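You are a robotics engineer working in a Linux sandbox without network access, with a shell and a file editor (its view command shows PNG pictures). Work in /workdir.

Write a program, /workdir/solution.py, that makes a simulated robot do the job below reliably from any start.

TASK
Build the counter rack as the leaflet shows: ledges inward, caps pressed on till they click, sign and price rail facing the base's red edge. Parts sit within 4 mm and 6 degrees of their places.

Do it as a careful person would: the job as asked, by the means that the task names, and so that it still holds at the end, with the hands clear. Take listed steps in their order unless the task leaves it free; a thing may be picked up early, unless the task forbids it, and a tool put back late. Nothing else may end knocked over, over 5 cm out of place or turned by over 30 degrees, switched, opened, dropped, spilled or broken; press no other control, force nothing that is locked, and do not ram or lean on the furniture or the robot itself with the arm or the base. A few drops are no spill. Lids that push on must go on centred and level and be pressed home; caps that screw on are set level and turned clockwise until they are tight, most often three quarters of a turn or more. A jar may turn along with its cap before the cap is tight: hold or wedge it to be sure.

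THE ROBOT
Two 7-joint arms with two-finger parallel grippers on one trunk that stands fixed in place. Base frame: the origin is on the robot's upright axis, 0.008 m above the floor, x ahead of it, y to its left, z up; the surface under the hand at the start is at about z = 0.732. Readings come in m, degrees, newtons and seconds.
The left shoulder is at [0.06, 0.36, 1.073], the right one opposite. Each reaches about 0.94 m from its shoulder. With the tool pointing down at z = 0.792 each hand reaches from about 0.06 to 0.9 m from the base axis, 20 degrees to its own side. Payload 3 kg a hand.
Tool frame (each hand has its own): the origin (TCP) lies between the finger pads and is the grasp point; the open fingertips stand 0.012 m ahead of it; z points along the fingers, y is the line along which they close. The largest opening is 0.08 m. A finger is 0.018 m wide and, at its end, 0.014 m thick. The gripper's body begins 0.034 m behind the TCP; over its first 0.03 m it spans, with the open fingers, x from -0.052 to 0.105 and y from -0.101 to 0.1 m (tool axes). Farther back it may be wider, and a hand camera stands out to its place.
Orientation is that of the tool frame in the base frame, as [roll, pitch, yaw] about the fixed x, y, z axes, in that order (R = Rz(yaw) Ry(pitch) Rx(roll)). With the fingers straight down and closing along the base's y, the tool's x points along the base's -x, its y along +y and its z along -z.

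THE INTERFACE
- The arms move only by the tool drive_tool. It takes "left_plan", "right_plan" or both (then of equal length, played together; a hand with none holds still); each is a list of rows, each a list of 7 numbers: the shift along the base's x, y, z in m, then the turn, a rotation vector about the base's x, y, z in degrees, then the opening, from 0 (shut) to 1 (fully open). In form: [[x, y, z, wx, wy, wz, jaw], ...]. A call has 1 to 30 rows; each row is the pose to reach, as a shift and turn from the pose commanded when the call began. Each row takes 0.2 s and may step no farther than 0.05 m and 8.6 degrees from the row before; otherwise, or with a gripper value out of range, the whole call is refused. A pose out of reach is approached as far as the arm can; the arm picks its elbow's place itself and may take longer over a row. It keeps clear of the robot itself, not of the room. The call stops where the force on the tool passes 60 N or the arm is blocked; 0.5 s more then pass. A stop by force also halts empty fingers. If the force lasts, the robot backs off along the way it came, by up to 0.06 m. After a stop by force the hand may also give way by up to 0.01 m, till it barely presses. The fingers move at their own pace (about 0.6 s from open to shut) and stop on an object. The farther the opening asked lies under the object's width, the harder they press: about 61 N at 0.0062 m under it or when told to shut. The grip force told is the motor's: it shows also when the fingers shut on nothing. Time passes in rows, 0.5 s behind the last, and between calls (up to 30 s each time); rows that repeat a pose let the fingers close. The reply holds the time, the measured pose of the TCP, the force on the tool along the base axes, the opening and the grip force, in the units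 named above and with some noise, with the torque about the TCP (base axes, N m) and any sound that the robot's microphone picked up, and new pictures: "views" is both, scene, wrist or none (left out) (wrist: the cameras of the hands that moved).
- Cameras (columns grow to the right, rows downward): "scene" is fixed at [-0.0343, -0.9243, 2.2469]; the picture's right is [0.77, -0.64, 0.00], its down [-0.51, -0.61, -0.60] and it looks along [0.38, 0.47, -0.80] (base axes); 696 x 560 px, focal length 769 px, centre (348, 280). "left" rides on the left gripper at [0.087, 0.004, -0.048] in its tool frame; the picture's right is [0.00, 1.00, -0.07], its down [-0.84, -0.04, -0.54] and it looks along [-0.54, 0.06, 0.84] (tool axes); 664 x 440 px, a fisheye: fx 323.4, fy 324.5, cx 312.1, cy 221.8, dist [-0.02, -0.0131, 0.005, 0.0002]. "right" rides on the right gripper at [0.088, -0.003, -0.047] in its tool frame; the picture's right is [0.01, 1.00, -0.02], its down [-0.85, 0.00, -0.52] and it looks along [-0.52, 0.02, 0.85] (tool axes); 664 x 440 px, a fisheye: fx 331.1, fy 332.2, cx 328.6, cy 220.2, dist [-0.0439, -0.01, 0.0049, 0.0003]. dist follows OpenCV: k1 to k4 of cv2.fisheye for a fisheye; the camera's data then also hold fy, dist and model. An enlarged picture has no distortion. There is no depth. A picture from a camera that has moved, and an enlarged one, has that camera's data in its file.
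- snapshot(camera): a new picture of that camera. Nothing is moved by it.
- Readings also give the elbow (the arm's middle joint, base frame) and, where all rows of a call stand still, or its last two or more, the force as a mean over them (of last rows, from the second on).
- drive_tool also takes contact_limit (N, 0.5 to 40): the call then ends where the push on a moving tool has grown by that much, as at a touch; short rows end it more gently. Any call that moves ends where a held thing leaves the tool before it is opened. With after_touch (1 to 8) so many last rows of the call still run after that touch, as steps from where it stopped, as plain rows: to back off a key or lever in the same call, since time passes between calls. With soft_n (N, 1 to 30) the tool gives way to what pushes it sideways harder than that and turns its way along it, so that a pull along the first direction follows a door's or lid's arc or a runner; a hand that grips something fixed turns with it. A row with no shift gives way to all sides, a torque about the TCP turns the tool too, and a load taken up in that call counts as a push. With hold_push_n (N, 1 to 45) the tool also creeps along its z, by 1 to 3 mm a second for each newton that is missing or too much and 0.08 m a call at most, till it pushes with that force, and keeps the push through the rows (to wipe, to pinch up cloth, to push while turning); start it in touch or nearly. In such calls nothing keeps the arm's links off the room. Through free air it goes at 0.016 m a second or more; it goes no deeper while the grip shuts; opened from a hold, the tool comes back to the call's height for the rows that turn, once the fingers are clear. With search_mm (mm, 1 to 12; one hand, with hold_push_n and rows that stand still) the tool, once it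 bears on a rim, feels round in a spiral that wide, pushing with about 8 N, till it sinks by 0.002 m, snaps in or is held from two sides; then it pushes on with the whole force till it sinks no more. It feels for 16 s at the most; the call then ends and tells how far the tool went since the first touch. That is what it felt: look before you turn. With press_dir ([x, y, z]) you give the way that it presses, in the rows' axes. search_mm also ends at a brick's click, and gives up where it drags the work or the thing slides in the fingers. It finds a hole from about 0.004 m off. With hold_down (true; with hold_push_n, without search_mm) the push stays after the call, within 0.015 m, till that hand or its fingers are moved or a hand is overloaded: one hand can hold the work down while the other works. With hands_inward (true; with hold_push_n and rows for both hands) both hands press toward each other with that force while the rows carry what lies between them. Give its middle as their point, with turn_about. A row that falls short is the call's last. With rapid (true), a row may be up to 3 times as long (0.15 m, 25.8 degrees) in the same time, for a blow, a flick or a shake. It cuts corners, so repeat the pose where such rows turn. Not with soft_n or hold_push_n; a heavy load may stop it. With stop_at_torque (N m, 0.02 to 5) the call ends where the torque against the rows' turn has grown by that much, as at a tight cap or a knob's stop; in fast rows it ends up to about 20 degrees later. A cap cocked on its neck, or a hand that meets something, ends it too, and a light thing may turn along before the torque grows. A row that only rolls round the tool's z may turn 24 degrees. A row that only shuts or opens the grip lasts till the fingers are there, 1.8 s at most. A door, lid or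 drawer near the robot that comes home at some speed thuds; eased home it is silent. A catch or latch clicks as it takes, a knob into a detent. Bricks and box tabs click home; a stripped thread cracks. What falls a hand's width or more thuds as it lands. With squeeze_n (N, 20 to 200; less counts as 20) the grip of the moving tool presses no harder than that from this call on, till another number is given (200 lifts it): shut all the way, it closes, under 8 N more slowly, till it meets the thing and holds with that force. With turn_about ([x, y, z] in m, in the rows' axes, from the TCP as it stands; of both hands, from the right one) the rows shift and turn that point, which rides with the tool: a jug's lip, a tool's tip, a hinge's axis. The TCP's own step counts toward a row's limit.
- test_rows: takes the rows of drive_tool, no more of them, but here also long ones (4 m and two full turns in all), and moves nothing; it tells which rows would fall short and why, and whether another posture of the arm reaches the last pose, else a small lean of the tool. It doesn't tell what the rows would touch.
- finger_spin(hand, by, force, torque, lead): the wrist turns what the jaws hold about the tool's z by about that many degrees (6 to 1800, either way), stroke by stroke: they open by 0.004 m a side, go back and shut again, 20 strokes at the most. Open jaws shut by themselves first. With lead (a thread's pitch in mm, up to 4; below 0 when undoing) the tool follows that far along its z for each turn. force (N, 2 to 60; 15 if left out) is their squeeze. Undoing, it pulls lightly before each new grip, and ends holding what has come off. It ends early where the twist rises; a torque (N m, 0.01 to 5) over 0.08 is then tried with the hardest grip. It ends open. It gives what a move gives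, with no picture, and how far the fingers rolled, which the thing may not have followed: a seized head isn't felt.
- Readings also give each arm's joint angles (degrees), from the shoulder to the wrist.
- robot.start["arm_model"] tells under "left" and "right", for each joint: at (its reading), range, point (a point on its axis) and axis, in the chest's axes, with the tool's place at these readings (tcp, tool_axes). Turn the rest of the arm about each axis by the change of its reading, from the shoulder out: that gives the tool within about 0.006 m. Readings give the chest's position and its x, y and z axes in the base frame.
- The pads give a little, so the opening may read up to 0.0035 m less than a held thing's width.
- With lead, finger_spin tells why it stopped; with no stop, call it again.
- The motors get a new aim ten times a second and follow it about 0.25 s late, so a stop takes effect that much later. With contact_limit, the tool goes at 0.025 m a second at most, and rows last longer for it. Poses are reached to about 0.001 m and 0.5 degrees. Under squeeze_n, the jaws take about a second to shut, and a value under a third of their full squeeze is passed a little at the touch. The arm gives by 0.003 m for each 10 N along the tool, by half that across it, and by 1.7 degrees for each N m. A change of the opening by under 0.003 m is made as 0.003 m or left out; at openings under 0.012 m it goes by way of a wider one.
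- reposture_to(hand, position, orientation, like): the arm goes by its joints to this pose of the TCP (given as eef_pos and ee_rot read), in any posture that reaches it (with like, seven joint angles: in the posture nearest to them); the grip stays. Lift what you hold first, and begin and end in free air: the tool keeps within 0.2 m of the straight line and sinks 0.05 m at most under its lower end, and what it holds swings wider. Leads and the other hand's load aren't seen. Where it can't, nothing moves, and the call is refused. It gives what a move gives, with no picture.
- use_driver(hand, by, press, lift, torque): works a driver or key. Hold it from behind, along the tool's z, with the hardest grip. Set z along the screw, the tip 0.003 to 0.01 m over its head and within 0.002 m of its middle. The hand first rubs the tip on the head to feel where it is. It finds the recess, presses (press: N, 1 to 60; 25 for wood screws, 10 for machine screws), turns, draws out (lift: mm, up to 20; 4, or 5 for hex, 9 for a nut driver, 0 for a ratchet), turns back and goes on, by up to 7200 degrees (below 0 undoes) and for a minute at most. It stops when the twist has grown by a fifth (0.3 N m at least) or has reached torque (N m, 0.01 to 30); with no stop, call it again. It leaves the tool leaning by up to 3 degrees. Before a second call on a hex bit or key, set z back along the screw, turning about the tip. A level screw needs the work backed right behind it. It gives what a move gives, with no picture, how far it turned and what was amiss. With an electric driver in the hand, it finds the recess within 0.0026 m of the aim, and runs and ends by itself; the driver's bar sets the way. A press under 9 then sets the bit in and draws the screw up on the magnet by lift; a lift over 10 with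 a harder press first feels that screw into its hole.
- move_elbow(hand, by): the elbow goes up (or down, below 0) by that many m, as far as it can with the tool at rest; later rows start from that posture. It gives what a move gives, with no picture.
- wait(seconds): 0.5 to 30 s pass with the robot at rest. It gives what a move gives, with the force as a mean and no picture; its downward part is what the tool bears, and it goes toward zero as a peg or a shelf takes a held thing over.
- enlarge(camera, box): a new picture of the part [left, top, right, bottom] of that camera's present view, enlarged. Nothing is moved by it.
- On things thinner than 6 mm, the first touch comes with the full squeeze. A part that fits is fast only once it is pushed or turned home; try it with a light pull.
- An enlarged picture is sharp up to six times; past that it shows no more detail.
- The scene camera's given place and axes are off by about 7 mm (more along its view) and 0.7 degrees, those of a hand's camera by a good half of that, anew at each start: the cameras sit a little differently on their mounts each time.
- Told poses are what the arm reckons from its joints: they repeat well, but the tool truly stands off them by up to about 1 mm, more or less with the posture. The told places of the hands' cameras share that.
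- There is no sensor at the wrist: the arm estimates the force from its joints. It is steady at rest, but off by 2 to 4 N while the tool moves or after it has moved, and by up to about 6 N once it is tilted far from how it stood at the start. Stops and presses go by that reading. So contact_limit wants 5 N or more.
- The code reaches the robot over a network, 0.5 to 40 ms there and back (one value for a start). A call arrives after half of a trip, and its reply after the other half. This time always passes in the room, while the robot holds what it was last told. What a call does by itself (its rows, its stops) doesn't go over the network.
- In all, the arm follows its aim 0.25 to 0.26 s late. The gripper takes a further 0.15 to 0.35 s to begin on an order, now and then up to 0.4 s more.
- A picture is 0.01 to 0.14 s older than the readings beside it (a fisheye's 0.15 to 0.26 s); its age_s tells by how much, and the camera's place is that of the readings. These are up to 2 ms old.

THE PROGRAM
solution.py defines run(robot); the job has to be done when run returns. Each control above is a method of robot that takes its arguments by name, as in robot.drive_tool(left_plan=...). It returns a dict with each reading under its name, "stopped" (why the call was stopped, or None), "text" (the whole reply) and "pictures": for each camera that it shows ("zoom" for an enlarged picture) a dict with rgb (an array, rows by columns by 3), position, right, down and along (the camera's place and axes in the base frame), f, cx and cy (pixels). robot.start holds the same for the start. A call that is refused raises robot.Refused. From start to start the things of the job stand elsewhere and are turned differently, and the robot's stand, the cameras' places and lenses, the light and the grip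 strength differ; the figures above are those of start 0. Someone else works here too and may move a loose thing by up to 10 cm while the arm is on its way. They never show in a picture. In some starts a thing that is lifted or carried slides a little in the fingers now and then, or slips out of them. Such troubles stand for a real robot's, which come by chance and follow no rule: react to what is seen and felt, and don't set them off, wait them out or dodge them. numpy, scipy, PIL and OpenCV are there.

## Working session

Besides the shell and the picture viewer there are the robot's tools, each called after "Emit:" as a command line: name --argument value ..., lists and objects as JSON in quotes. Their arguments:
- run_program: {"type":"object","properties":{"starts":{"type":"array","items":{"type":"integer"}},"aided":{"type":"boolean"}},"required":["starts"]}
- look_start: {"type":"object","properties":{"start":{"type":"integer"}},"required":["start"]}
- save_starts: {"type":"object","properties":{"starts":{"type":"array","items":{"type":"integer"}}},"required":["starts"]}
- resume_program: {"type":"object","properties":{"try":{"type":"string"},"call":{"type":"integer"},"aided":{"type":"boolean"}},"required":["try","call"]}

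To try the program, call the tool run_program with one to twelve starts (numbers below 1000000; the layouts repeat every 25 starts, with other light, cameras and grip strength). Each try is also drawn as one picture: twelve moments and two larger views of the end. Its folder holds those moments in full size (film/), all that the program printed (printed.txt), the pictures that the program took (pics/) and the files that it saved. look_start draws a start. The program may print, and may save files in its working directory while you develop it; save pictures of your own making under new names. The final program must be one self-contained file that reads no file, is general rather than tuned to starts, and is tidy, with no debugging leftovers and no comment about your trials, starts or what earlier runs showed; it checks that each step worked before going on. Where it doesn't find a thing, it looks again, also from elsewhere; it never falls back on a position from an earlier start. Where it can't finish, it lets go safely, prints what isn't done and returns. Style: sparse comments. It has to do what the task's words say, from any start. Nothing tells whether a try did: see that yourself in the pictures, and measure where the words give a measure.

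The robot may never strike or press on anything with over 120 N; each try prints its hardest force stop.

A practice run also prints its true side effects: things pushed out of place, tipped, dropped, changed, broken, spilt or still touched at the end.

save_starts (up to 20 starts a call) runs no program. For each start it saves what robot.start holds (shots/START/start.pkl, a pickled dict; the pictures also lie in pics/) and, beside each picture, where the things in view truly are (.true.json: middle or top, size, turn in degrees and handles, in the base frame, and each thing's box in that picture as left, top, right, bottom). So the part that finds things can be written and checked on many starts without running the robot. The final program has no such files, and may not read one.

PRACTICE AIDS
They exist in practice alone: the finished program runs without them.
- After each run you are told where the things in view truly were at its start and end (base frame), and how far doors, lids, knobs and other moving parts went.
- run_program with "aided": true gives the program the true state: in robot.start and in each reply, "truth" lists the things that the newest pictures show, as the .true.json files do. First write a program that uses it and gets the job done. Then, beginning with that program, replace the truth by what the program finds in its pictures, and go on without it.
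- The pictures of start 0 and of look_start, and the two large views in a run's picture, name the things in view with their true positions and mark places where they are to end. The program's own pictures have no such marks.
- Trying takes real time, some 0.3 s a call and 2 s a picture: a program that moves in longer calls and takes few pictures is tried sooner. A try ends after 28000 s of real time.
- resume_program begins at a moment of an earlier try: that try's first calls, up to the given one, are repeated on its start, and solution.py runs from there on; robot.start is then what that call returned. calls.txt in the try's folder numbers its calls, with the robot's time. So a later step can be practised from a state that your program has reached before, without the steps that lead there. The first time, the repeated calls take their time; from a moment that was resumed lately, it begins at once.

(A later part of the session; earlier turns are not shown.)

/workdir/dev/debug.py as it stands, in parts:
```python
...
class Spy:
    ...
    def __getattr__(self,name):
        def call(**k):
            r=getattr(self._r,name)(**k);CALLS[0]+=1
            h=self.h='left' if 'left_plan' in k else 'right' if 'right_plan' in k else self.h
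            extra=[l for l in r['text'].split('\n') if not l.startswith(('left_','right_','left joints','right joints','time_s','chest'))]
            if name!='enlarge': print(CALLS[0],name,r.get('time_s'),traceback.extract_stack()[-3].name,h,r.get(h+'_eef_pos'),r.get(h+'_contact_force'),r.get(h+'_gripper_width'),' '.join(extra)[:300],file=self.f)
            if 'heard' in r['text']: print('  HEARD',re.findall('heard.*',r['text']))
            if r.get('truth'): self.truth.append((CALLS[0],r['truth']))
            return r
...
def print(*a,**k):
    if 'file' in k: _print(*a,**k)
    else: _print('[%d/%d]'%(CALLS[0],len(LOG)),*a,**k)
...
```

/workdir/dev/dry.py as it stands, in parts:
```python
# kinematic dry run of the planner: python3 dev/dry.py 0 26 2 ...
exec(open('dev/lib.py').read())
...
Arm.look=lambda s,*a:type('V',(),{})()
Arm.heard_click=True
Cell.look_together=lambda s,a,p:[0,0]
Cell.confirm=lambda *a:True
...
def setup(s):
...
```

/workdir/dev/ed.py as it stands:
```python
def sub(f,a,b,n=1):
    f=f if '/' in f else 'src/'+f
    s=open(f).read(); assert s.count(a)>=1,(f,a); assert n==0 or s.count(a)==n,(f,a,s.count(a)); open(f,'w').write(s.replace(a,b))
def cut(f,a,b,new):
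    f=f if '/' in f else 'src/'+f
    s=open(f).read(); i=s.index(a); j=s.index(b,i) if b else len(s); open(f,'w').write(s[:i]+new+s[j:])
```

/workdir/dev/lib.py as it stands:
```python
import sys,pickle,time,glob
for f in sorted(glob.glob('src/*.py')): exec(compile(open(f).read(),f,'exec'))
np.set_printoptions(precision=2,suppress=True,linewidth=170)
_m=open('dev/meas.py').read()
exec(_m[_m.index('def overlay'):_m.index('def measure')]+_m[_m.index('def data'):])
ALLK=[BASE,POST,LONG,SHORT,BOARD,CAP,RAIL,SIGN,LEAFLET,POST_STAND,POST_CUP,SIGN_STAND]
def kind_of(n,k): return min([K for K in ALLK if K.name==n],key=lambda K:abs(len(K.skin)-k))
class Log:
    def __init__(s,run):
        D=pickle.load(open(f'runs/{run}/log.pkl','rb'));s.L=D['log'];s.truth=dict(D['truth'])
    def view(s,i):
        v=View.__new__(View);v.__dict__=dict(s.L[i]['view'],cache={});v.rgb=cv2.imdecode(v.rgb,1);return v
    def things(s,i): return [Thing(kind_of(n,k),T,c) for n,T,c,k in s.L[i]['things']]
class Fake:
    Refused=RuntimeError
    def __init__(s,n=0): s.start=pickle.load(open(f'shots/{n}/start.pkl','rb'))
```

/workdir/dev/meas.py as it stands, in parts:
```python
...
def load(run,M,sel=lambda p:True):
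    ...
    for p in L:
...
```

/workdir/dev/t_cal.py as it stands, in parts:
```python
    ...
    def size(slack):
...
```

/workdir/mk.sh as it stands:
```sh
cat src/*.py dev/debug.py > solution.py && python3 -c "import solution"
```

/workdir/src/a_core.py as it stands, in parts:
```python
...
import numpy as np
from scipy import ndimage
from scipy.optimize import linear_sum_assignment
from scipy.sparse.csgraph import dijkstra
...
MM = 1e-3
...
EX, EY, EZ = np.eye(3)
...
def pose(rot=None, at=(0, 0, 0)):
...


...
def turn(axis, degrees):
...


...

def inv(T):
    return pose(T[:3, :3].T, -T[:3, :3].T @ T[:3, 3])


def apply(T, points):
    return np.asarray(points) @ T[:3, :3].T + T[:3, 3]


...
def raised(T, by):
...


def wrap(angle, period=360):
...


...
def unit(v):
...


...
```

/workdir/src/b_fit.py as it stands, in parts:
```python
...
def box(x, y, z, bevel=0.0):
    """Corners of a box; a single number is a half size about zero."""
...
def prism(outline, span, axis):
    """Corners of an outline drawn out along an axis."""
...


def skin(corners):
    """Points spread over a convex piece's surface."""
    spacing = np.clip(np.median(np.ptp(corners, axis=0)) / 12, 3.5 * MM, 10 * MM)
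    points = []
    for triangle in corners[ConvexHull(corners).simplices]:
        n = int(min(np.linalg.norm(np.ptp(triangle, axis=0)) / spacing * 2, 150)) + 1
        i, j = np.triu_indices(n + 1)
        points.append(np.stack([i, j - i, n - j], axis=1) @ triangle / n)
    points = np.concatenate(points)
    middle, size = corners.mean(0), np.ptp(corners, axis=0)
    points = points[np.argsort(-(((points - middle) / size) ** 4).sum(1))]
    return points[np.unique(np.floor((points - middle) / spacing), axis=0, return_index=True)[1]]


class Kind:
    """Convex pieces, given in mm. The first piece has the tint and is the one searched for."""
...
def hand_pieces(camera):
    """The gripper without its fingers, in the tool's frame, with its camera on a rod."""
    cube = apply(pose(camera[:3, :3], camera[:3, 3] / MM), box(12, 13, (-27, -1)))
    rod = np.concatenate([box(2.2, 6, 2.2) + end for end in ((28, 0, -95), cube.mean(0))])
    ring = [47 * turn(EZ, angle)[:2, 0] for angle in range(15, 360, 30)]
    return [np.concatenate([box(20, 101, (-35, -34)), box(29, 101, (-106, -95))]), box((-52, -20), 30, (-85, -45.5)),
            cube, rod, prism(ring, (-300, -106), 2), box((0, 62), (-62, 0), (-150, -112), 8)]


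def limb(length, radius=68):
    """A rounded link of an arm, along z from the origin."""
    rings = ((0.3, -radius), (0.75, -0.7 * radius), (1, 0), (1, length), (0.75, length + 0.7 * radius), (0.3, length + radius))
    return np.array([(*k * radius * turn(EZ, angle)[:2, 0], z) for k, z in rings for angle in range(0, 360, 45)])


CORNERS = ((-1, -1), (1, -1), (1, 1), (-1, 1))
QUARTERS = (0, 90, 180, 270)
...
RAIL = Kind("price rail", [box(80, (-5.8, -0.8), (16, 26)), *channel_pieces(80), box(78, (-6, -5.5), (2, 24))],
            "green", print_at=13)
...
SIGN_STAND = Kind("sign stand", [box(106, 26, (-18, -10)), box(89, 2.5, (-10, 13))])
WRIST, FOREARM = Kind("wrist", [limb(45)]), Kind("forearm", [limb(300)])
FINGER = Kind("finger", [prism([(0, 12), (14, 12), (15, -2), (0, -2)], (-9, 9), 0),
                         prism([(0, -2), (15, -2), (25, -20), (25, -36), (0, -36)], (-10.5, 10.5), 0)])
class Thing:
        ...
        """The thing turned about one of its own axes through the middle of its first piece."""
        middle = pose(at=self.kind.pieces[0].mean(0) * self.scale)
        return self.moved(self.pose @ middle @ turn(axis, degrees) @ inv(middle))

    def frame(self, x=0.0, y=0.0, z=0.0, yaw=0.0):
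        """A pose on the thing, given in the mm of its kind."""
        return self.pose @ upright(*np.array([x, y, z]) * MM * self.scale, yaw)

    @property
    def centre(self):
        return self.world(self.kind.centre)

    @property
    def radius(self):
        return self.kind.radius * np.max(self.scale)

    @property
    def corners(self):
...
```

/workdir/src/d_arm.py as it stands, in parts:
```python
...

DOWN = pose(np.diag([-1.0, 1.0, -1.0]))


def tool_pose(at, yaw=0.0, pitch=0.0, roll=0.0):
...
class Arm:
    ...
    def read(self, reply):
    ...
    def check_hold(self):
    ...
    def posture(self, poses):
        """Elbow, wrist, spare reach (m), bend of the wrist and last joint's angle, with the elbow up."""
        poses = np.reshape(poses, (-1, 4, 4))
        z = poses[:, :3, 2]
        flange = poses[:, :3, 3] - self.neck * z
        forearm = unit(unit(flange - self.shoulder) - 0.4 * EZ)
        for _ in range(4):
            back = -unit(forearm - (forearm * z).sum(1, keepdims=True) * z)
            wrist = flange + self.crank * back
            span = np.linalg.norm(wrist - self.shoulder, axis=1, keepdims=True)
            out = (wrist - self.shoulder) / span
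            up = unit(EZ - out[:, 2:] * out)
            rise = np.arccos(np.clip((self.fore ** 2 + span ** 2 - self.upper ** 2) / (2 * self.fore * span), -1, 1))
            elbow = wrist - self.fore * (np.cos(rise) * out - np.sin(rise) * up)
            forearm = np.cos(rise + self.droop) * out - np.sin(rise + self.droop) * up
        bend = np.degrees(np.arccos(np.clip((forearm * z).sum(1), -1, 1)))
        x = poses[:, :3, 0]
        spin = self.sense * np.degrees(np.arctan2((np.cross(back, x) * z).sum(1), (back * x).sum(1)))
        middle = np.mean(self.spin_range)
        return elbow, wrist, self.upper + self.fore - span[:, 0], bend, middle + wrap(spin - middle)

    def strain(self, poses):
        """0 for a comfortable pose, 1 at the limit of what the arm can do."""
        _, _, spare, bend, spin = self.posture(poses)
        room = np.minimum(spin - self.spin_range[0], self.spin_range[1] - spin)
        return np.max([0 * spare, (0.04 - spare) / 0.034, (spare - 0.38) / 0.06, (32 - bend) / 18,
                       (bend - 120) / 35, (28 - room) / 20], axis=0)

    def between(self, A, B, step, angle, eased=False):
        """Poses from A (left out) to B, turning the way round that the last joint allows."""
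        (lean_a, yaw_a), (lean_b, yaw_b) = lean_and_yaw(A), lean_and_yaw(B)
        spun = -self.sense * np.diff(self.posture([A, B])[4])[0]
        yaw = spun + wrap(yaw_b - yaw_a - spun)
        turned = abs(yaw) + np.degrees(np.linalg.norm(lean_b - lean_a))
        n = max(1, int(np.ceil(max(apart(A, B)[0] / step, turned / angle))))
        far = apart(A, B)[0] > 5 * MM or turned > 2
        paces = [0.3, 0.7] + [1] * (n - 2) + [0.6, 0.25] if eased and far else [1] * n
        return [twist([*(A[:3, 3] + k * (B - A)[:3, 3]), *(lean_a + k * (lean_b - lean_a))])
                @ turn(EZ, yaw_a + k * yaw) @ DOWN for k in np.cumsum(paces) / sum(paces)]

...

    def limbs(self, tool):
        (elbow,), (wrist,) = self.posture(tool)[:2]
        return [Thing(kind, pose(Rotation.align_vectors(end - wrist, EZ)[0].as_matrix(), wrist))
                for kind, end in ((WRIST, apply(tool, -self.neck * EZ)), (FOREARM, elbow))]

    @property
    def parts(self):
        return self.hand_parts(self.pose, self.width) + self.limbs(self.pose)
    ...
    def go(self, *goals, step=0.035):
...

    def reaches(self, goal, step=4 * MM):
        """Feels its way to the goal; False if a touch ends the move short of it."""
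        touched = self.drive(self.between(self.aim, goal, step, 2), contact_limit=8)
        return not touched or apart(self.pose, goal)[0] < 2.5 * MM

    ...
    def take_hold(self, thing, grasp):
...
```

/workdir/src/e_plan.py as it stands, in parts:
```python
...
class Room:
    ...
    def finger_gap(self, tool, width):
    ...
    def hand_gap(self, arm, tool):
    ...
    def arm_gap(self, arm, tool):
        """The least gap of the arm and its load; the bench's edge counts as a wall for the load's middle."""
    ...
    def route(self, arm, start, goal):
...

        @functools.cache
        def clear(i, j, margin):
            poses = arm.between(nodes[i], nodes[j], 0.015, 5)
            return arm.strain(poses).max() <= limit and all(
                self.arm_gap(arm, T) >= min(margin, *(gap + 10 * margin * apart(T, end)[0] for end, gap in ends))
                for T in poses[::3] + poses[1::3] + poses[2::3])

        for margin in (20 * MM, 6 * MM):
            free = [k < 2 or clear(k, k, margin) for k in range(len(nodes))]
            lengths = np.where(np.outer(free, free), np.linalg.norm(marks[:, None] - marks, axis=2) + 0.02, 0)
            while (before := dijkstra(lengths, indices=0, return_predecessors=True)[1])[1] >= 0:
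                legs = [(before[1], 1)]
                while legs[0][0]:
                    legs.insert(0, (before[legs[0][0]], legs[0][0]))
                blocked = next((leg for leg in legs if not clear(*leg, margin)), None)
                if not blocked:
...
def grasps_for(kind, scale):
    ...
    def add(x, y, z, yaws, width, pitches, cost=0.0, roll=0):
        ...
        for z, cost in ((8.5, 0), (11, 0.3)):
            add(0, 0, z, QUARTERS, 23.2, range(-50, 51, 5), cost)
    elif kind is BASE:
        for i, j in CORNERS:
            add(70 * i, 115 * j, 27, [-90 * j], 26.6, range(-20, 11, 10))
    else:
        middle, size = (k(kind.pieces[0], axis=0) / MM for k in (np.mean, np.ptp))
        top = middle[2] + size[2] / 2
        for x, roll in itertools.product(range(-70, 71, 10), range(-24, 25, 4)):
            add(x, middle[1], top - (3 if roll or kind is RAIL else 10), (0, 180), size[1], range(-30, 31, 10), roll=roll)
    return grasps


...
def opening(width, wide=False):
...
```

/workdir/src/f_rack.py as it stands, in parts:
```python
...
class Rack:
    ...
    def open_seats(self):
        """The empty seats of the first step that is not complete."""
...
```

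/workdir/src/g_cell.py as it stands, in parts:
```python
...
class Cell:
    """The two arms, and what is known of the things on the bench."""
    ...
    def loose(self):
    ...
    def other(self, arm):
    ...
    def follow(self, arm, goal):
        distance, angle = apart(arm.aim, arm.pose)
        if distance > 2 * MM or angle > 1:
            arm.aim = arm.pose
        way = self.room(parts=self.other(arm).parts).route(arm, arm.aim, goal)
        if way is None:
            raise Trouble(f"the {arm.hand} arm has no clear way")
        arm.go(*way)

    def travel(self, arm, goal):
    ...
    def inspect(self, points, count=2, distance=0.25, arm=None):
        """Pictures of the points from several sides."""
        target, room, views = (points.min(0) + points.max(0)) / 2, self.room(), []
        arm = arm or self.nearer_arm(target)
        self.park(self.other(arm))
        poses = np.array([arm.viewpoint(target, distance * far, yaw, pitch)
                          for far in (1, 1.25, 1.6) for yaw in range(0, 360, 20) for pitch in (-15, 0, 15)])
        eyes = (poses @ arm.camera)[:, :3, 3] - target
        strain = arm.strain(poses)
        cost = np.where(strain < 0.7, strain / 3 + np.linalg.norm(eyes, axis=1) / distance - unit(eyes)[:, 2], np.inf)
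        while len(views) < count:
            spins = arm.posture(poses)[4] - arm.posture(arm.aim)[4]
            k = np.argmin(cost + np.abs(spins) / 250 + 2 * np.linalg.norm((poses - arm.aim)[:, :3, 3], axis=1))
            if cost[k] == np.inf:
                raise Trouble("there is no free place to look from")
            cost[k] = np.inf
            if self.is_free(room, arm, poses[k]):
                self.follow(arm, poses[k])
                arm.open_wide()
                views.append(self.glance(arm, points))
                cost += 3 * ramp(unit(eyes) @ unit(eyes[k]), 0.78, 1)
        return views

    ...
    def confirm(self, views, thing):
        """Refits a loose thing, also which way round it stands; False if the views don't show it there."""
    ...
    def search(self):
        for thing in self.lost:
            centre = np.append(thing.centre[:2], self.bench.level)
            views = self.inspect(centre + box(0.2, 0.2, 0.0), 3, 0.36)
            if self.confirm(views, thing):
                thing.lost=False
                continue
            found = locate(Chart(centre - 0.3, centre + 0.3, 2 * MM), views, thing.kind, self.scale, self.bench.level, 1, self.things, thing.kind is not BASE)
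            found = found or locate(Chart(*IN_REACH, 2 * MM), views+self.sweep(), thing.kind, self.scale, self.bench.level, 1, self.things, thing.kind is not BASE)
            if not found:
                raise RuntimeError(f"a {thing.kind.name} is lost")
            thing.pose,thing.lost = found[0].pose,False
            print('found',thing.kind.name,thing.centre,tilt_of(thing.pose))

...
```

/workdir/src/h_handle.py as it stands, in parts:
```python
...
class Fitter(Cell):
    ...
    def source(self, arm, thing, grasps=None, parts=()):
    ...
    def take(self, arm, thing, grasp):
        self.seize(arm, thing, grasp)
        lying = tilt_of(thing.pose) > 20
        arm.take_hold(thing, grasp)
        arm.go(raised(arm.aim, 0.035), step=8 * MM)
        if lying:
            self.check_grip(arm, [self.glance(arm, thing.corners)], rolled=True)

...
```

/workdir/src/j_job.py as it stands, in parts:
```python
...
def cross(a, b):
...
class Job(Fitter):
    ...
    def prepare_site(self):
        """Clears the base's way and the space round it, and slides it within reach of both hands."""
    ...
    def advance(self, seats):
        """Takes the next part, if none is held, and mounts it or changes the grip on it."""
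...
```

```bash
cd /workdir && export OMP_NUM_THREADS=1; python3 - <<'E'
exec(open('dev/ed.py').read())
cut('a_core.py',"def inv(T):","def apply(","")
sub('a_core.py',"from scipy import ndimage\n","from numpy.linalg import inv\nfrom scipy import ndimage\n")
cut('b_fit.py',"def limb(length","CORNERS = ","")
sub('b_fit.py',"def skin(corners):",'''def drum(radius, span, axis):
    return prism([radius * turn(EZ, angle)[:2, 0] for angle in range(15, 360, 30)], span, axis)


def skin(corners):''')
sub('b_fit.py',"""    ring = [47 * turn(EZ, angle)[:2, 0] for angle in range(15, 360, 30)]
""","")
sub('b_fit.py',"prism(ring, (-300, -106), 2)","drum(47, (-300, -106), 2)")
sub('b_fit.py','''WRIST, FOREARM = Kind("wrist", [limb(45)]), Kind("forearm", [limb(300)])
''','''# The arm's last links about their common joint, grown by 20 mm for the sway of the elbow.
WRIST = Kind("wrist", [np.concatenate([drum(70, (-76, 64), 1), box((0, 88), 50, (-85, 50))])])
FOREARM = Kind("forearm", [np.concatenate([drum(74, (-76, 150), 1), drum(76, (260, 380), 2), box(45, (0, 135), (0, 150))])])
''')
cut('d_arm.py',"    def limbs(self, tool):","    @property\n    def parts",'''    def limbs(self, tool):
        _, (wrist,), *_, (forearm,) = self.posture(tool)
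        hinge = unit(np.cross(tool[:3, 2], wrist - tool[:3, 3]))
        return [Thing(kind, pose(np.column_stack([np.cross(hinge, z), hinge, z]), wrist))
                for kind, z in ((WRIST, tool[:3, 2]), (FOREARM, -forearm))]

''')
sub('d_arm.py',"""        \"\"\"Elbow, wrist, spare reach (m), bend of the wrist and last joint's angle, with the elbow up.\"\"\"
""","""        \"\"\"How the arm stands for each pose, with the elbow up.\"\"\"
""")
sub('d_arm.py',"return elbow, wrist, self.upper + self.fore - span[:, 0], bend, middle + wrap(spin - middle)","return Posture(elbow, wrist, self.upper + self.fore - span[:, 0], bend, middle + wrap(spin - middle), forearm)")
sub('d_arm.py',"_, _, spare, bend, spin = self.posture(poses)","_, _, spare, bend, spin, _ = self.posture(poses)")
sub('d_arm.py',"self.posture([A, B])[4]","self.posture([A, B]).spin")
sub('g_cell.py',"arm.posture(poses)[4] - arm.posture(arm.aim)[4]","arm.posture(poses).spin - arm.posture(arm.aim).spin")
sub('d_arm.py',"DOWN = pose(np.diag([-1.0, 1.0, -1.0]))\n","""DOWN = pose(np.diag([-1.0, 1.0, -1.0]))
Posture = namedtuple("Posture", "elbow wrist spare_reach bend spin forearm")
""")
sub('d_arm.py',"    def reaches(self, goal",'''    def swing(self, goal):
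        """Goes a long way in stages, and brings the elbow back up where it has sagged."""
        for stage in self.between(self.aim, goal, 0.25, 130):
            self.go(stage)
            if np.linalg.norm(self.posture(self.pose).elbow - self.reply[f"{self.hand}_elbow"]) > 0.045:
                self.read(self.robot.move_elbow(hand=self.hand, by=0.3))
                self.check_hold()

    def reaches(self, goal''')
sub('g_cell.py',"        arm.go(*way)\n","        for corner in way:\n            arm.swing(corner)\n")
sub('dev/debug.py',"h=self.h='left' if","h=self.h=k['hand'] if 'hand' in k else 'left' if")
sub('dev/debug.py',"            if r.get('truth')","            if 'leant' in r['text']: print('  LEANT',re.findall('.*leant.*',r['text']))\n            if r.get('truth')")
sub('dev/dry.py',"Arm.heard_click=True","Arm.heard_click=True\nArm.swing=Arm.go")
sub('h_handle.py',"        arm.take_hold(thing, grasp)\n        arm.go(raised(arm.aim, 0.035)","        thing.origin = thing.pose\n        arm.take_hold(thing, grasp)\n        arm.go(raised(arm.aim, 0.035)")
sub('g_cell.py',"""            if self.confirm(views, thing):
                thing.lost=False""","""            thing.pose=getattr(thing,'origin',thing.pose)
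            if self.confirm(views, thing):
                thing.lost=False""")
E
(python3 dev/dry.py 26 4 10 0 2 3 > /tmp/a.txt 2>&1 &  python3 dev/dry.py 11 9 5 6 7 8 > /tmp/b.txt 2>&1; wait); cat /tmp/a.txt /tmp/b.txt | sed 's/base.*)\] //'; sh mk.sh
```

```text
== 26 cpu 41 moves 801 aside ['long', 'long', 'short', 'short', 'cap', 'cap', 'cap'] 1.6 sign left [0.94 0.37] [-70.8    1.93  67.97] [ 0.33 -0.28 -0.9 ]
== 4 cpu 28 moves 773 aside ['long', 'long', 'short', 'short', 'short', 'cap'] 0.2 sign left [0.86 0.34] [-10.11  -0.97  70.65] [ 0.    0.14 -0.99]
== 10 cpu 33 moves 716 aside ['long', 'long', 'short', 'short', 'cap'] 0.0 sign left [0.94 0.26] [-69.9    1.93  67.16] [ 0.33 -0.28 -0.9 ] TROUBLE no hand can take a price rail
== 0 cpu 24 moves 729 aside ['long', 'long', 'short', 'short', 'cap'] 0.3 sign left [0.9  0.23] [-31.2   -2.39  69.6 ] [ 0.16  0.34 -0.93]
== 2 cpu 29 moves 769 aside ['long', 'long', 'short', 'short', 'short', 'cap', 'cap'] 0.6 sign left [0.88 0.36] [ 1.2  -0.97 67.33] [-0.17  0.14 -0.98]
== 3 cpu 35 moves 727 aside ['long', 'long', 'long', 'short', 'short'] 0.1 sign left [0.87 0.35] [-9.82  0.97 68.79] [ 0.   -0.14 -0.99]
== 11 cpu 26 moves 745 aside ['long', 'long', 'short', 'short', 'cap', 'cap'] 0.0 sign left [0.93 0.24] [-73.13  -1.46  70.15] [ 0.33  0.21 -0.92]
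== 9 cpu 10 moves 92 aside ['long', 'long', 'long', 'short', 'short'] 0.0 TROUBLE the right arm has no clear way
== 5 cpu 28 moves 792 aside ['long', 'long', 'short', 'short', 'short', 'cap', 'cap'] 1.2 sign left [0.85 0.4 ] [-10.17  -0.49  71.05] [ 0.    0.07 -1.  ]
== 6 cpu 16 moves 59 aside ['long', 'long', 'long', 'short'] 0.0 TROUBLE the right arm has no clear way
== 7 cpu 26 moves 752 aside ['long', 'long', 'short', 'short', 'cap'] 0.0 sign left [0.92 0.28] [-37.51   2.85  67.13] [-0.16 -0.41 -0.9 ]
== 8 cpu 28 moves 715 aside ['long', 'long', 'short', 'short'] 0.0 sign left [0.91 0.22] [ 0.    2.39 65.82] [ 0.   -0.34 -0.94]
```

```bash
cd /workdir && export OMP_NUM_THREADS=1; cat > dev/t2.py <<'E'
exec(open('dev/dry.py').read())
import builtins,traceback;P=builtins.print
_f=Cell.follow
def f(s,a,g):
    try:_f(s,a,g)
    except Trouble:
        room=s.room(parts=s.other(a).parts);P([x.name for x in traceback.extract_stack()[-5:-1]])
        for T in (a.aim,g): P(T[:3,3],T[:3,2],room.arm_gap(a,T),room.hand_gap(a,T),s.room().arm_gap(a,T),a.strain(T),a.posture(T)[2:5])
        raise
Cell.follow=f
for s in sys.argv[1:]:
  j=setup(s)
  try:
    j.prepare_site()
    while seats:=j.rack.open_seats(): j.advance(seats)
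  except Trouble as e:
    P(s,e)
    if 'rail' in str(e):
        a=j.arms[0];t=j.loose[0];st=j.source(a,t);R=[]
        for k,g in enumerate(st.grasps):
            if st.effort[k]<9: T=st.tools[k,-1];R.append((round(st.room.finger_gap(T,opening(g.width))*1e3,1),round(st.room.hand_gap(a,T)*1e3,1),round(st.effort[k],1),g.cost,g.tool[:3,2]))
        R.sort(key=lambda r:-r[0]);[P(r) for r in R[:4]]
E
python3 dev/t2.py 9 6 10
```

```text
['prepare_site', 'put_aside', 'set_down', 'travel']
[ 0.81 -0.19  0.8 ] [ 0.  0. -1.] 0.022322914 0.025 0.022322914 [0.04] (array([0.04]), array([54.85]), array([-162.88]))
[ 0.73 -0.51  0.8 ] [ 0.  0. -1.] 0.0035742223 0.0035742223 0.0035742223 [0.6] (array([0.12]), array([41.39]), array([-193.02]))
9 the right arm has no clear way
['take', 'seize', 'seize', 'travel']
[ 0.57 -0.54  0.8 ] [ 0.  0. -1.] 0.025 0.025 0.025 [0.35] (array([0.26]), array([25.67]), array([-109.07]))
[ 0.85 -0.23  0.8 ] [ 0.26  0.01 -0.97] 0.0015765354 0.0015765354 0.0015765354 [0.] (array([0.05]), array([36.36]), array([8.75]))
6 the right arm has no clear way
10 no hand can take a price rail
(np.float32(-0.2), 25.0, np.float64(0.5), np.float64(3.31625), array([-0.  , -0.21, -0.98]))
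(np.float32(-0.2), 25.0, np.float64(0.5), np.float64(1.8162500000000001), array([ 0.  , -0.21, -0.98]))
(np.float32(-0.2), 25.0, np.float64(0.9), np.float64(3.19125), array([-0.  , -0.21, -0.98]))
(np.float32(-0.2), 25.0, np.float64(0.9), np.float64(1.6912500000000001), array([ 0.  , -0.21, -0.98]))
```

```bash
cd /workdir && export OMP_NUM_THREADS=1; python3 - <<'E'
exec(open('dev/ed.py').read())
sub('e_plan.py',"for margin in (20 * MM, 6 * MM):","for margin in (20 * MM, 6 * MM, min(6 * MM, *(gap for _, gap in ends))):")
cut('b_fit.py',"# The arm's last links","FINGER = ",'''# The arm's last links about their common joint, grown a little for the sway of the elbow.
WRIST = Kind("wrist", [np.concatenate([drum(60, (-66, 54), 1), box((0, 88), 48, (-85, 50))])])
FOREARM = Kind("forearm", [np.concatenate([drum(66, (-66, 136), 1), drum(68, (260, 380), 2), box(40, (0, 122), (0, 150))])])
''')
sub('d_arm.py',"> 0.045:","> 0.035:")
cut('e_plan.py',"        for x, roll in itertools.product(range(-70, 71, 10)","    return grasps",'''        for x, roll in itertools.product(range(-70, 71, 14), range(-24, 25, 4)):
            for depth, cost in ((3, 0), (0.5, 1.5)) if roll or kind is RAIL else [(10, 0)]:
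                add(x, middle[1], top - depth, (0, 180), size[1], range(-30, 31, 10), cost, roll)
''')
E
(python3 dev/dry.py 26 10 0  > /tmp/a.txt 2>&1 &  python3 dev/dry.py 9 6 5 > /tmp/b.txt 2>&1; wait); cat /tmp/a.txt /tmp/b.txt | sed 's/base.*)\] //'; sh mk.sh; rm -rf runs/012* runs/005* runs/007* runs/003* runs/004*
```

```text
== 26 cpu 33 moves 798 aside ['long', 'long', 'short', 'short', 'cap', 'cap', 'cap'] 1.6 sign left [0.94 0.37] [-70.8    1.93  67.97] [ 0.33 -0.28 -0.9 ]
== 10 cpu 31 moves 743 aside ['long', 'long', 'short', 'short', 'cap'] 0.0 sign left [0.94 0.26] [-69.9    1.93  67.16] [ 0.33 -0.28 -0.9 ]
== 0 cpu 24 moves 707 aside ['long', 'long', 'short', 'cap'] 0.3 sign left [0.9  0.23] [-15.17  -2.39  69.6 ] [ 0.16  0.34 -0.93]
== 9 cpu 28 moves 738 aside ['long', 'long', 'long', 'short', 'short'] 0.0 sign left [0.91 0.33] [-14.28   2.39  70.82] [ 0.   -0.34 -0.94]
== 6 cpu 38 moves 772 aside ['long', 'long', 'long', 'short', 'short', 'short', 'cap'] 0.0 sign left [0.86 0.34] [-13.77  -0.97  68.91] [ 0.    0.14 -0.99]
== 5 cpu 28 moves 758 aside ['long', 'long', 'short', 'short', 'cap', 'cap'] 1.2 sign left [0.85 0.4 ] [-14.24  -0.49  71.05] [ 0.    0.07 -1.  ]
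```

Emit:
run_program --starts '[0,26,9,10]' --aided true

```text
start 0: the program ran to its end; ended at 534 s after 362 calls; force stops 0; side effects: none; picture: runs/016_start0/film.png
truly, at the start (base frame, m): shelf board middle [0.717, 0.346, 0.75], turned -7.0 degrees; yellow header sign middle [0.902, 0.23, 0.784], turned -94.0 degrees; green price rail middle [0.852, 0.233, 0.764], turned -94.0 degrees; shelf board middle [0.695, 0.176, 0.75], turned -7.0 degrees; counter rack base middle [0.756, -0.057, 0.753], turned -96.0 degrees; long beam middle [0.618, -0.079, 0.744], turned -103.0 degrees; long beam middle [0.547, -0.064, 0.744], turned -100.0 degrees; short beam middle [0.756, -0.251, 0.744], turned -1.0 degrees; short beam middle [0.753, -0.306, 0.744], turned -9.0 degrees; short beam middle [0.741, -0.345, 0.744], turned -2.0 degrees; long beam middle [0.58, -0.376, 0.744], turned -114.0 degrees; long beam middle [0.532, -0.3, 0.744], turned -100.0 degrees; short beam middle [0.735, -0.407, 0.744], turned -35.0 degrees; rack post middle [0.755, -0.493, 0.831], turned 83.0 degrees; rack post middle [0.701, -0.486, 0.831], turned -7.0 degrees; rack post middle [0.757, -0.554, 0.831], turned -7.0 degrees
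truly, at the end (base frame, m): shelf board middle [0.717, 0.346, 0.75], turned -7.0 degrees; yellow header sign middle [0.902, 0.23, 0.784], turned -94.0 degrees; green price rail middle [0.852, 0.233, 0.764], turned -94.0 degrees; shelf board middle [0.695, 0.176, 0.75], turned -7.0 degrees; counter rack base middle [0.668, -0.041, 0.753], turned -95.0 degrees; long beam middle [0.548, -0.524, 0.744], turned -120.0 degrees; long beam middle [0.58, -0.557, 0.744], turned -120.0 degrees; short beam middle [0.611, -0.581, 0.744], turned -120.0 degrees; short beam middle [0.753, -0.306, 0.744], turned -9.0 degrees; short beam middle [0.741, -0.345, 0.744], turned -2.0 degrees; long beam middle [0.58, -0.376, 0.744], turned -114.0 degrees; long beam middle [0.532, -0.3, 0.744], turned -100.0 degrees; short beam middle [0.735, -0.407, 0.744], turned -35.0 degrees; rack post middle [0.568, -0.008, 0.752], turned 11.0 degrees; rack post middle [0.593, -0.145, 0.831], turned -5.0 degrees; rack post middle [0.757, -0.554, 0.831], turned -7.0 degrees



























































































































































































































































































































































































































































































































































































































































































































































































































































































































































































































































































































































































































































































































































































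














































































































































































































































































































































































































































































































































































































































































































































































































































































































































































































































































































































































 
real 474 cpu 70 mem 414

start 26: the program ran to its end; ended at 1477 s after 1074 calls; force stops 0; side effects: none; picture: runs/016_start26/film.png
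truly, at the start (base frame, m): shelf board middle [0.671, 0.491, 0.763], turned 7.0 degrees; yellow header sign middle [0.936, 0.374, 0.796], turned 70.0 degrees; green price rail middle [0.89, 0.391, 0.777], turned 70.0 degrees; shelf board middle [0.641, 0.312, 0.763], turned 6.0 degrees; counter rack base middle [0.756, 0.088, 0.767], turned -68.0 degrees; long beam middle [0.624, 0.005, 0.758], turned -85.0 degrees; long beam middle [0.556, 0.02, 0.758], turned -85.0 degrees; short beam middle [0.815, -0.075, 0.758], turned 9.0 degrees; short beam middle [0.805, -0.118, 0.758], turned 2.0 degrees; short beam middle [0.823, -0.171, 0.758], turned 5.0 degrees; long beam middle [0.661, -0.244, 0.758], turned -93.0 degrees; long beam middle [0.606, -0.217, 0.758], turned -77.0 degrees; short beam middle [0.83, -0.216, 0.758], turned 23.0 degrees; rack post middle [0.846, -0.262, 0.843], turned 117.0 degrees; rack post middle [0.799, -0.286, 0.843], turned 27.0 degrees; rack post middle [0.881, -0.311, 0.843], turned 27.0 degrees
truly, at the end (base frame, m): shelf board middle [0.659, 0.02, 0.825], turned 112.0 degrees; yellow header sign middle [0.721, 0.045, 0.937], turned -68.0 degrees; green price rail middle [0.907, 0.389, 0.777], turned 65.0 degrees; shelf board middle [0.659, 0.019, 0.913], turned 112.0 degrees; counter rack base middle [0.659, 0.02, 0.767], turned -68.0 degrees; long beam middle [0.718, 0.043, 0.816], turned 112.0 degrees; long beam middle [0.602, -0.004, 0.905], turned -68.0 degrees; short beam middle [0.62, 0.119, 0.817], turned -158.0 degrees; short beam middle [0.699, -0.079, 0.816], turned 22.0 degrees; short beam middle [0.7, -0.079, 0.905], turned 22.0 degrees; long beam middle [0.601, -0.003, 0.816], turned -68.0 degrees; long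 beam middle [0.718, 0.044, 0.905], turned 112.0 degrees; short beam middle [0.619, 0.119, 0.905], turned -158.0 degrees; rack post middle [0.678, 0.144, 0.843], turned -158.0 degrees; rack post middle [0.56, 0.096, 0.843], turned -68.0 degrees; rack post middle [0.759, -0.056, 0.843], turned 112.0 degrees












































































































































































































































































































































































































































































































































































































































































































































































































































































































































































































































































































































































































































































































































































































































































































































































































































































































































































































































































































































































































































































































































































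




























































































































































































































































































































































































 
real 1250 cpu 95 mem 454

start 9: the program ran to its end; ended at 678 s after 481 calls; force stops 0; side effects: rack post is still touched; picture: runs/016_start9/film.png
truly, at the start (base frame, m): shelf board middle [0.677, 0.39, 0.757], turned 4.0 degrees; yellow header sign middle [0.914, 0.327, 0.791], turned -89.0 degrees; green price rail middle [0.863, 0.326, 0.771], turned 91.0 degrees; shelf board middle [0.692, 0.226, 0.757], turned -3.0 degrees; counter rack base middle [0.753, -0.01, 0.761], turned -90.0 degrees; long beam middle [0.614, -0.017, 0.752], turned -99.0 degrees; long beam middle [0.571, -0.031, 0.752], turned -95.0 degrees; short beam middle [0.806, -0.182, 0.752], turned -4.0 degrees; short beam middle [0.799, -0.232, 0.752], turned -5.0 degrees; short beam middle [0.818, -0.283, 0.752], turned 0.0 degrees; long beam middle [0.658, -0.333, 0.752], turned -87.0 degrees; long beam middle [0.603, -0.248, 0.752], turned -107.0 degrees; short beam middle [0.824, -0.325, 0.752], turned -8.0 degrees; rack post middle [0.819, -0.386, 0.84], turned 127.0 degrees; rack post middle [0.775, -0.42, 0.84], turned 37.0 degrees; rack post middle [0.864, -0.429, 0.84], turned 37.0 degrees
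truly, at the end (base frame, m): shelf board middle [0.677, 0.39, 0.757], turned 4.0 degrees; yellow header sign middle [0.914, 0.327, 0.791], turned -89.0 degrees; green price rail middle [0.863, 0.326, 0.771], turned 91.0 degrees; shelf board middle [0.67, 0.55, 0.757], turned 0.0 degrees; counter rack base middle [0.648, -0.011, 0.761], turned -90.0 degrees; long beam middle [0.564, -0.554, 0.752], turned -90.0 degrees; long beam middle [0.603, -0.314, 0.752], turned -90.0 degrees; short beam middle [0.585, -0.127, 0.794], turned -90.0 degrees; short beam middle [0.695, -0.468, 0.752], turned 0.0 degrees; short beam middle [0.818, -0.283, 0.752], turned 0.0 degrees; long beam middle [0.658, -0.333, 0.752], turned -87.0 degrees; long beam middle [0.563, -0.314, 0.752], turned -90.0 degrees; short beam middle [0.824, -0.325, 0.752], turned -8.0 degrees; rack post middle [0.581, -0.123, 0.9], turned 0.0 degrees; rack post middle [0.582, 0.102, 0.84], turned -90.0 degrees; rack post middle [0.864, -0.429, 0.84], turned 37.0 degrees







































































































































































































































































































































































































































































































































































































































































































































































































































































































































































































































































































































































































































































































































































































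


































































































































































































































































































































































































































































































































































































































































































































































































































































































































































































































































































































































 
real 623 cpu 51 mem 422

start 10: the program ran to its end; ended at 1488 s after 1034 calls; force stops 0; side effects: none; picture: runs/016_start10/film.png
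truly, at the start (base frame, m): shelf board middle [0.735, 0.407, 0.754], turned -20.0 degrees; yellow header sign middle [0.942, 0.259, 0.786], turned -122.0 degrees; green price rail middle [0.901, 0.285, 0.767], turned -122.0 degrees; shelf board middle [0.701, 0.227, 0.754], turned -1.0 degrees; counter rack base middle [0.756, -0.037, 0.757], turned -83.0 degrees; long beam middle [0.612, -0.009, 0.748], turned -91.0 degrees; long beam middle [0.569, -0.045, 0.748], turned -92.0 degrees; short beam middle [0.805, -0.194, 0.748], turned 2.0 degrees; short beam middle [0.797, -0.226, 0.748], turned 2.0 degrees; short beam middle [0.779, -0.281, 0.748], turned 15.0 degrees; long beam middle [0.64, -0.281, 0.748], turned -100.0 degrees; long beam middle [0.564, -0.336, 0.748], turned -89.0 degrees; short beam middle [0.837, -0.318, 0.748], turned 5.0 degrees; rack post middle [0.817, -0.386, 0.832], turned 90.0 degrees; rack post middle [0.764, -0.386, 0.832], turned 0.0 degrees; rack post middle [0.826, -0.444, 0.832], turned 0.0 degrees
truly, at the end (base frame, m): shelf board middle [0.651, -0.015, 0.901], turned -82.0 degrees; yellow header sign middle [0.714, -0.004, 0.925], turned -82.0 degrees; green price rail middle [0.92, 0.273, 0.767], turned -122.0 degrees; shelf board middle [0.651, -0.014, 0.814], turned -82.0 degrees; counter rack base middle [0.65, -0.015, 0.757], turned -82.0 degrees; long beam middle [0.711, -0.006, 0.893], turned 98.0 degrees; long beam middle [0.59, -0.023, 0.893], turned -82.0 degrees; short beam middle [0.665, -0.119, 0.806], turned 8.0 degrees; short beam middle [0.636, 0.09, 0.806], turned -172.0 degrees; short beam middle [0.666, -0.119, 0.893], turned 8.0 degrees; long beam middle [0.712, -0.006, 0.806], turned 98.0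 degrees; long beam middle [0.589, -0.023, 0.806], turned -82.0 degrees; short beam middle [0.636, 0.09, 0.893], turned -172.0 degrees; rack post middle [0.698, 0.099, 0.832], turned -172.0 degrees; rack post middle [0.727, -0.111, 0.832], turned 98.0 degrees; rack post middle [0.574, 0.082, 0.832], turned -82.0 degrees






























































































































































































































































































































































































































































































































































































































































































































































































































































































































































































































































































































































































































































































































































































































































































































































































































































































































































































































































































































































































































































































































































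









































































































































































































































































































































































































 
real 1259 cpu 115 mem 448
```

```bash
cd /workdir && cat > dev/s.sh <<'E'
# summary of a run: sh dev/s.sh 016
for d in runs/$1_start*; do echo "== $d seated $(grep -c seated $d/printed.txt)"; grep -E "TROUBLE|touch|HEARD|pressed|LEANT|found|Error|Trouble:|DROP|pass|regrasp|^real" $d/printed.txt | cut -c1-140 | head -${2:-20}; done
E
sh dev/s.sh 016
```

```text
== runs/016_start0 seated 2
[276/53] TROUBLE a post slipped out of the fingers
<run_path>.Trouble: a post slipped out of the fingers
    raise RuntimeError(f"a {thing.kind.name} is lost")
RuntimeError: a post is lost
real 474 cpu 70 mem 414
== runs/016_start10 seated 19
[499/98] TROUBLE a board slipped out of the fingers
[757/152]   HEARD ['heard: snap']
[757/152]    pressed True [-3.3 -1.  17.3] 0.399147979523673
[789/159]   HEARD ['heard: snap']
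[789/159]    pressed True [-2.2  0.3 13.7] 1.053282991664961
[823/166]   HEARD ['heard: snap']
[823/166]    pressed True [-2.6  0.4 18.3] 0.3245596205458945
[859/173]   HEARD ['heard: snap']
[859/173]    pressed True [-1.6  1.2 19.4] 1.2009428840465963
[905/183] TROUBLE a price rail is not where it was
[924/187] TROUBLE a price rail is not where it was
[999/210] found price rail [0.91 0.26 0.75] 0.0
[999/210] TROUBLE no hand can take a price rail
[1006/212] TROUBLE no hand can take a price rail
[1013/214] TROUBLE no hand can take a price rail
[1020/216] TROUBLE no hand can take a price rail
[1027/218] TROUBLE no hand can take a price rail
[1034/220] TROUBLE no hand can take a price rail
<run_path>.Trouble: no hand can take a price rail
real 1259 cpu 115 mem 448
== runs/016_start26 seated 20
[792/154]   HEARD ['heard: snap']
[792/154]    pressed True [-2.3 -1.2 16.5] 0.929613415146413
[826/161]   HEARD ['heard: snap']
[826/161]    pressed True [-1.4 -0.3 16.8] 0.2578826531699496
[864/168]   HEARD ['heard: snap']
[864/168]    pressed True [-0.2 -0.4 16.9] 0.8118853412197868
[876/171] TROUBLE a cap is not where it was
[891/174] found cap [ 0.77 -0.37  0.75] 0.0
[923/179]   HEARD ['heard: snap']
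[923/179]    pressed True [-1.1  0.6 12.4] 0.44025092012511813
[982/191] TROUBLE the sign does not sit right
[991/194] found sign [0.79 0.26 0.78] 0.0
[996/195] TROUBLE a sign is not where it was
<run_path>.Trouble: a sign is not where it was
    raise RuntimeError(f"a {thing.kind.name} is lost")
RuntimeError: a sign is lost
real 1250 cpu 95 mem 454
== runs/016_start9 seated 2
[178/35] TROUBLE the right arm has no clear way
[317/59]    touch [-0.1 -0.1  1.4] [ 0.2   0.42 18.81]
[319/59] TROUBLE the post 1 does not go in
[339/63]    touch [-0.1  0.4  2.3] [ 0.01  0.04 18.58]
[341/63] TROUBLE the post 1 does not go in
[363/67]    touch [0.1 0.4 0.8] [ 0.74  0.42 18.24]
[365/67] TROUBLE the post 1 does not go in
[387/71]    touch [-0.4 -0.3  0. ] [ 0.27  0.11 18.57]
[389/71] TROUBLE the post 1 does not go in
[410/75]    touch [0.6 0.3 1.6] [ 0.17  0.04 18.55]
[412/75] TROUBLE the post 1 does not go in
[433/79]    touch [-0.4  0.8  1.4] [ 0.04  0.19 18.56]
[435/79] TROUBLE the post 1 does not go in
[457/83]    touch [ 0.4 -0.9  1.4] [ 0.21  0.66 18.67]
[459/83] TROUBLE the post 1 does not go in
[479/87]    touch [0.6 0.  1.5] [-0.03  0.39 18.68]
[481/87] TROUBLE the post 1 does not go in
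    self.insert(arm, seat, symmetry, passed)
<run_path>.Trouble: the post 1 does not go in
real 623 cpu 51 mem 422
```

```bash
cd /workdir && p(){ grep -v '^\s*$' runs/016_start$1/printed.txt | cut -c1-130 | awk -F'[][/]' "\$2>=$2 && \$2<=$3" | grep -v -E "costs|rejected"; }; p 26 900 982; p 10 860 905; grep -E "^(86[89]|87[0-9]) " runs/016_start10/trace.txt | cut -c1-120; python3 - <<'E'
import pickle
for s in (26,10):
    D=pickle.load(open(f'runs/016_start{s}/log.pkl','rb'));last=None
    for c,t in D['truth']:
        m=[(x['centre'],x['tilt'],x['yaw']) for x in t if 'sign' in x['name'] or 'rail' in x['name']]
        if m!=last: print(c,m);last=m
E
```

```text
[900/175]    width 22.1 22.7
[910/177]    track 0.78 0.77 [-0.69 -0.2 ] 0.33 0.2
[910/177]    slid? 0.9
[910/177]    grip 0.87 [0.93 0.68] [ 0.77  0.09 -0.63] [-0.03  0.51  0.02]
[914/177]    leg 0 [ 0.27 -0.2  -0.24] [-0.11 -0.37 -0.05] [-0.5  0.6  1.9]
[917/179]    track 0.78 0.84 [0.43 0.07] 0.08 0.15
[917/179]    grip 0.89 [0.89 0.81] [-0.14  0.02  0.31] [-0.01  0.11  0.01]
[920/179]    leg 1 [-0.11  0.02  0.86] [-0.04 -0.06  0.12] [-0.4  1.   4.2]
[923/179]   HEARD ['heard: snap']
[923/179]    pressed True [-1.1  0.6 12.4] 0.44025092012511813
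[929/181]    seated cap 2 0.94 [-0.33  0.11  0.06] [-0.24  0.14  0.  ]
[929/181] sign left [0.94 0.37] [-70.8    1.93  67.97] [ 0.33 -0.28 -0.9 ]
[938/182]    confirm sign 0.92 [-0.33  0.04] 0.14
[942/182]    width 2.9 3.9
[954/184]    track 0.83 0.82 [0.11 0.32] 0.05 0.04
[954/184]    grip 0.91 [0.88 0.92] [-0.65 -0.31 -1.24] [-0.14 -0.33  0.08]
[956/184]    leg 0 [-0.13  0.45  0.79] [ 0.19 -0.17  0.16] [ 1.5 -0.1  0.3]
[959/186]    track 0.88 0.81 [0.32 0.34] 0.05 0.03
[959/186]    grip 0.92 [0.89 0.92] [ 0.16  0.47 -0.43] [-0.1   0.16  0.04]
[964/186]    leg 1 [0.29 0.6  1.6 ] [ 0.02 -0.31  0.12] [ 0.9 -0.9  3.1]
[969/188]    seated sign 0.93 [0.06 0.15 1.14] [ 3.6   0.07 -0.34]
[982/191]    rack 0.86 [-0.21 -0.27] 0.03
[982/191]    seated sign 0.95 [0.1  0.6  0.67] [ 3.76 -0.09 -0.29]
[982/191] TROUBLE the sign does not sit right
[865/175]    seated cap 3 0.91 [-0.61 -0.26 -0.4 ] [-0.2   0.08  0.1 ]
[865/175] sign left [0.94 0.26] [54.05 -2.85 67.2 ] [ 0.    0.41 -0.91]
[875/176]    confirm sign 0.97 [0.55 1.4 ] 0.14
[878/176]    width 4.6 3.9
[888/178]    track 0.72 0.78 [1.98 0.9 ] 0.19 0.09
[888/178]    grip 0.89 [0.9  0.85] [-1.    0.12  0.43] [ 0.96 -0.11  0.04]
[890/178]    leg 0 [-0.09  0.43  0.16] [0.08 0.08 0.27] [ 0.1 -1.7  0.8]
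[893/180]    track 0.78 0.68 [-0.74  0.39] 0.31 0.13
[893/180]    grip 0.90 [0.94 0.85] [0.23 0.25 0.69] [ 0.05  0.08 -0.06]
[895/180]    leg 1 [-0.46  0.64  0.85] [0.03 0.15 0.07] [ 0.6 -1.8 -0.6]
[900/182]    seated sign 0.66 [-0.48 -0.47 -1.54] [-0.06 -0.31 -0.38]
[900/182] price rail left [0.9  0.28] [ 1.17 -5.11 28.82] [-0.17  0.28 -0.95]
[905/183]    confirm price rail 0.37 [-2.25  0.9 ] 0.51
[905/183] TROUBLE a price rail is not where it was
868 move_elbow 1248.8 follow right [0.4859, -0.3317, 1.0577] [-0.7, 0.5, -1.3] 0.0301 right hand out of reach, approache
869 drive_tool 1251.4 drive right [0.379, -0.5501, 1.1003] [0.8, 2.0, -1.5] 0.0301 
870 move_elbow 1252.8 follow right [0.3794, -0.5487, 1.1013] [0.7, 3.6, -0.3] 0.0301 right hand out of reach, approached
871 drive_tool 1255.2 drive left [0.5616, 0.2366, 1.0964] [1.7, 0.8, -1.2] 0.0801 
872 drive_tool 1257.7 drive left [0.7362, 0.2262, 0.979] [1.8, -0.3, -2.4] 0.0801 
873 drive_tool 1260.0 drive left [0.9106, 0.2146, 0.8618] [-0.3, 0.5, -0.3] 0.0801 
874 wait 1261.0 glance left [0.9106, 0.2144, 0.8621] [0.2, 0.6, 0.0] 0.0801 
876 drive_tool 1262.4 drive left [0.9112, 0.2155, 0.8461] [1.4, 0.4, 1.9] 0.0171 
877 drive_tool 1264.0 drive left [0.9109, 0.2153, 0.8224] [0.6, 1.8, -1.4] 0.0171 
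878 drive_tool 1265.1 drive left [0.911, 0.2155, 0.8234] [2.2, 0.6, 0.8] 0.0046 
879 drive_tool 1267.0 drive left [0.9109, 0.2161, 0.8566] [2.4, 0.1, -2.7] 0.0032 
1 [([0.936, 0.374, 0.796], 0, 70.0), ([0.89, 0.391, 0.777], 0, 70.0)]
942 [([0.945, 0.371, 0.799], 10, 66.0), ([0.905, 0.39, 0.777], 2, 66.0)]
943 [([0.947, 0.37, 0.832], 14, 65.0), ([0.907, 0.389, 0.777], 0, 65.0)]
944 [([0.947, 0.37, 0.912], 14, 65.0), ([0.907, 0.389, 0.777], 0, 65.0)]
945 [([0.869, 0.208, 0.941], 5, -1.0), ([0.907, 0.389, 0.777], 0, 65.0)]
946 [([0.723, 0.047, 0.984], 1, -67.0), ([0.907, 0.389, 0.777], 0, 65.0)]
947 [([0.723, 0.046, 0.983], 0, -67.0), ([0.907, 0.389, 0.777], 0, 65.0)]
948 [([0.723, 0.046, 0.983], 1, -67.0), ([0.907, 0.389, 0.777], 0, 65.0)]
955 [([0.723, 0.046, 0.982], 0, -67.0), ([0.907, 0.389, 0.777], 0, 65.0)]
956 [([0.723, 0.046, 0.956], 0, -67.0), ([0.907, 0.389, 0.777], 0, 65.0)]
961 [([0.723, 0.046, 0.954], 0, -67.0), ([0.907, 0.389, 0.777], 0, 65.0)]
962 [([0.721, 0.045, 0.956], 0, -68.0), ([0.907, 0.389, 0.777], 0, 65.0)]
963 [([0.723, 0.046, 0.955], 0, -67.0), ([0.907, 0.389, 0.777], 0, 65.0)]
964 [([0.723, 0.046, 0.938], 0, -67.0), ([0.907, 0.389, 0.777], 0, 65.0)]
965 [([0.721, 0.045, 0.937], 4, -68.0), ([0.907, 0.389, 0.777], 0, 65.0)]
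1 [([0.942, 0.259, 0.786], 0, -122.0), ([0.901, 0.285, 0.767], 0, -122.0)]
878 [([0.946, 0.256, 0.787], 8, -122.0), ([0.908, 0.28, 0.767], 0, -122.0)]
879 [([0.95, 0.254, 0.821], 20, -122.0), ([0.92, 0.273, 0.767], 0, -122.0)]
880 [([0.813, 0.14, 0.93], 10, -102.0), ([0.92, 0.273, 0.767], 0, -122.0)]
881 [([0.673, 0.02, 1.049], 2, -82.0), ([0.92, 0.273, 0.767], 0, -122.0)]
882 [([0.715, -0.007, 0.968], 2, -82.0), ([0.92, 0.273, 0.767], 0, -122.0)]
883 [([0.715, -0.007, 0.969], 2, -82.0), ([0.92, 0.273, 0.767], 0, -122.0)]
884 [([0.715, -0.006, 0.969], 1, -82.0), ([0.92, 0.273, 0.767], 0, -122.0)]
889 [([0.717, -0.005, 0.97], 0, -81.0), ([0.92, 0.273, 0.767], 0, -122.0)]
890 [([0.717, -0.005, 0.943], 0, -81.0), ([0.92, 0.273, 0.767], 0, -122.0)]
891 [([0.718, -0.005, 0.943], 0, -81.0), ([0.92, 0.273, 0.767], 0, -122.0)]
894 [([0.716, -0.004, 0.944], 0, -81.0), ([0.92, 0.273, 0.767], 0, -122.0)]
895 [([0.716, -0.004, 0.925], 0, -81.0), ([0.92, 0.273, 0.767], 0, -122.0)]
896 [([0.714, -0.004, 0.925], 4, -82.0), ([0.92, 0.273, 0.767], 0, -122.0)]
```

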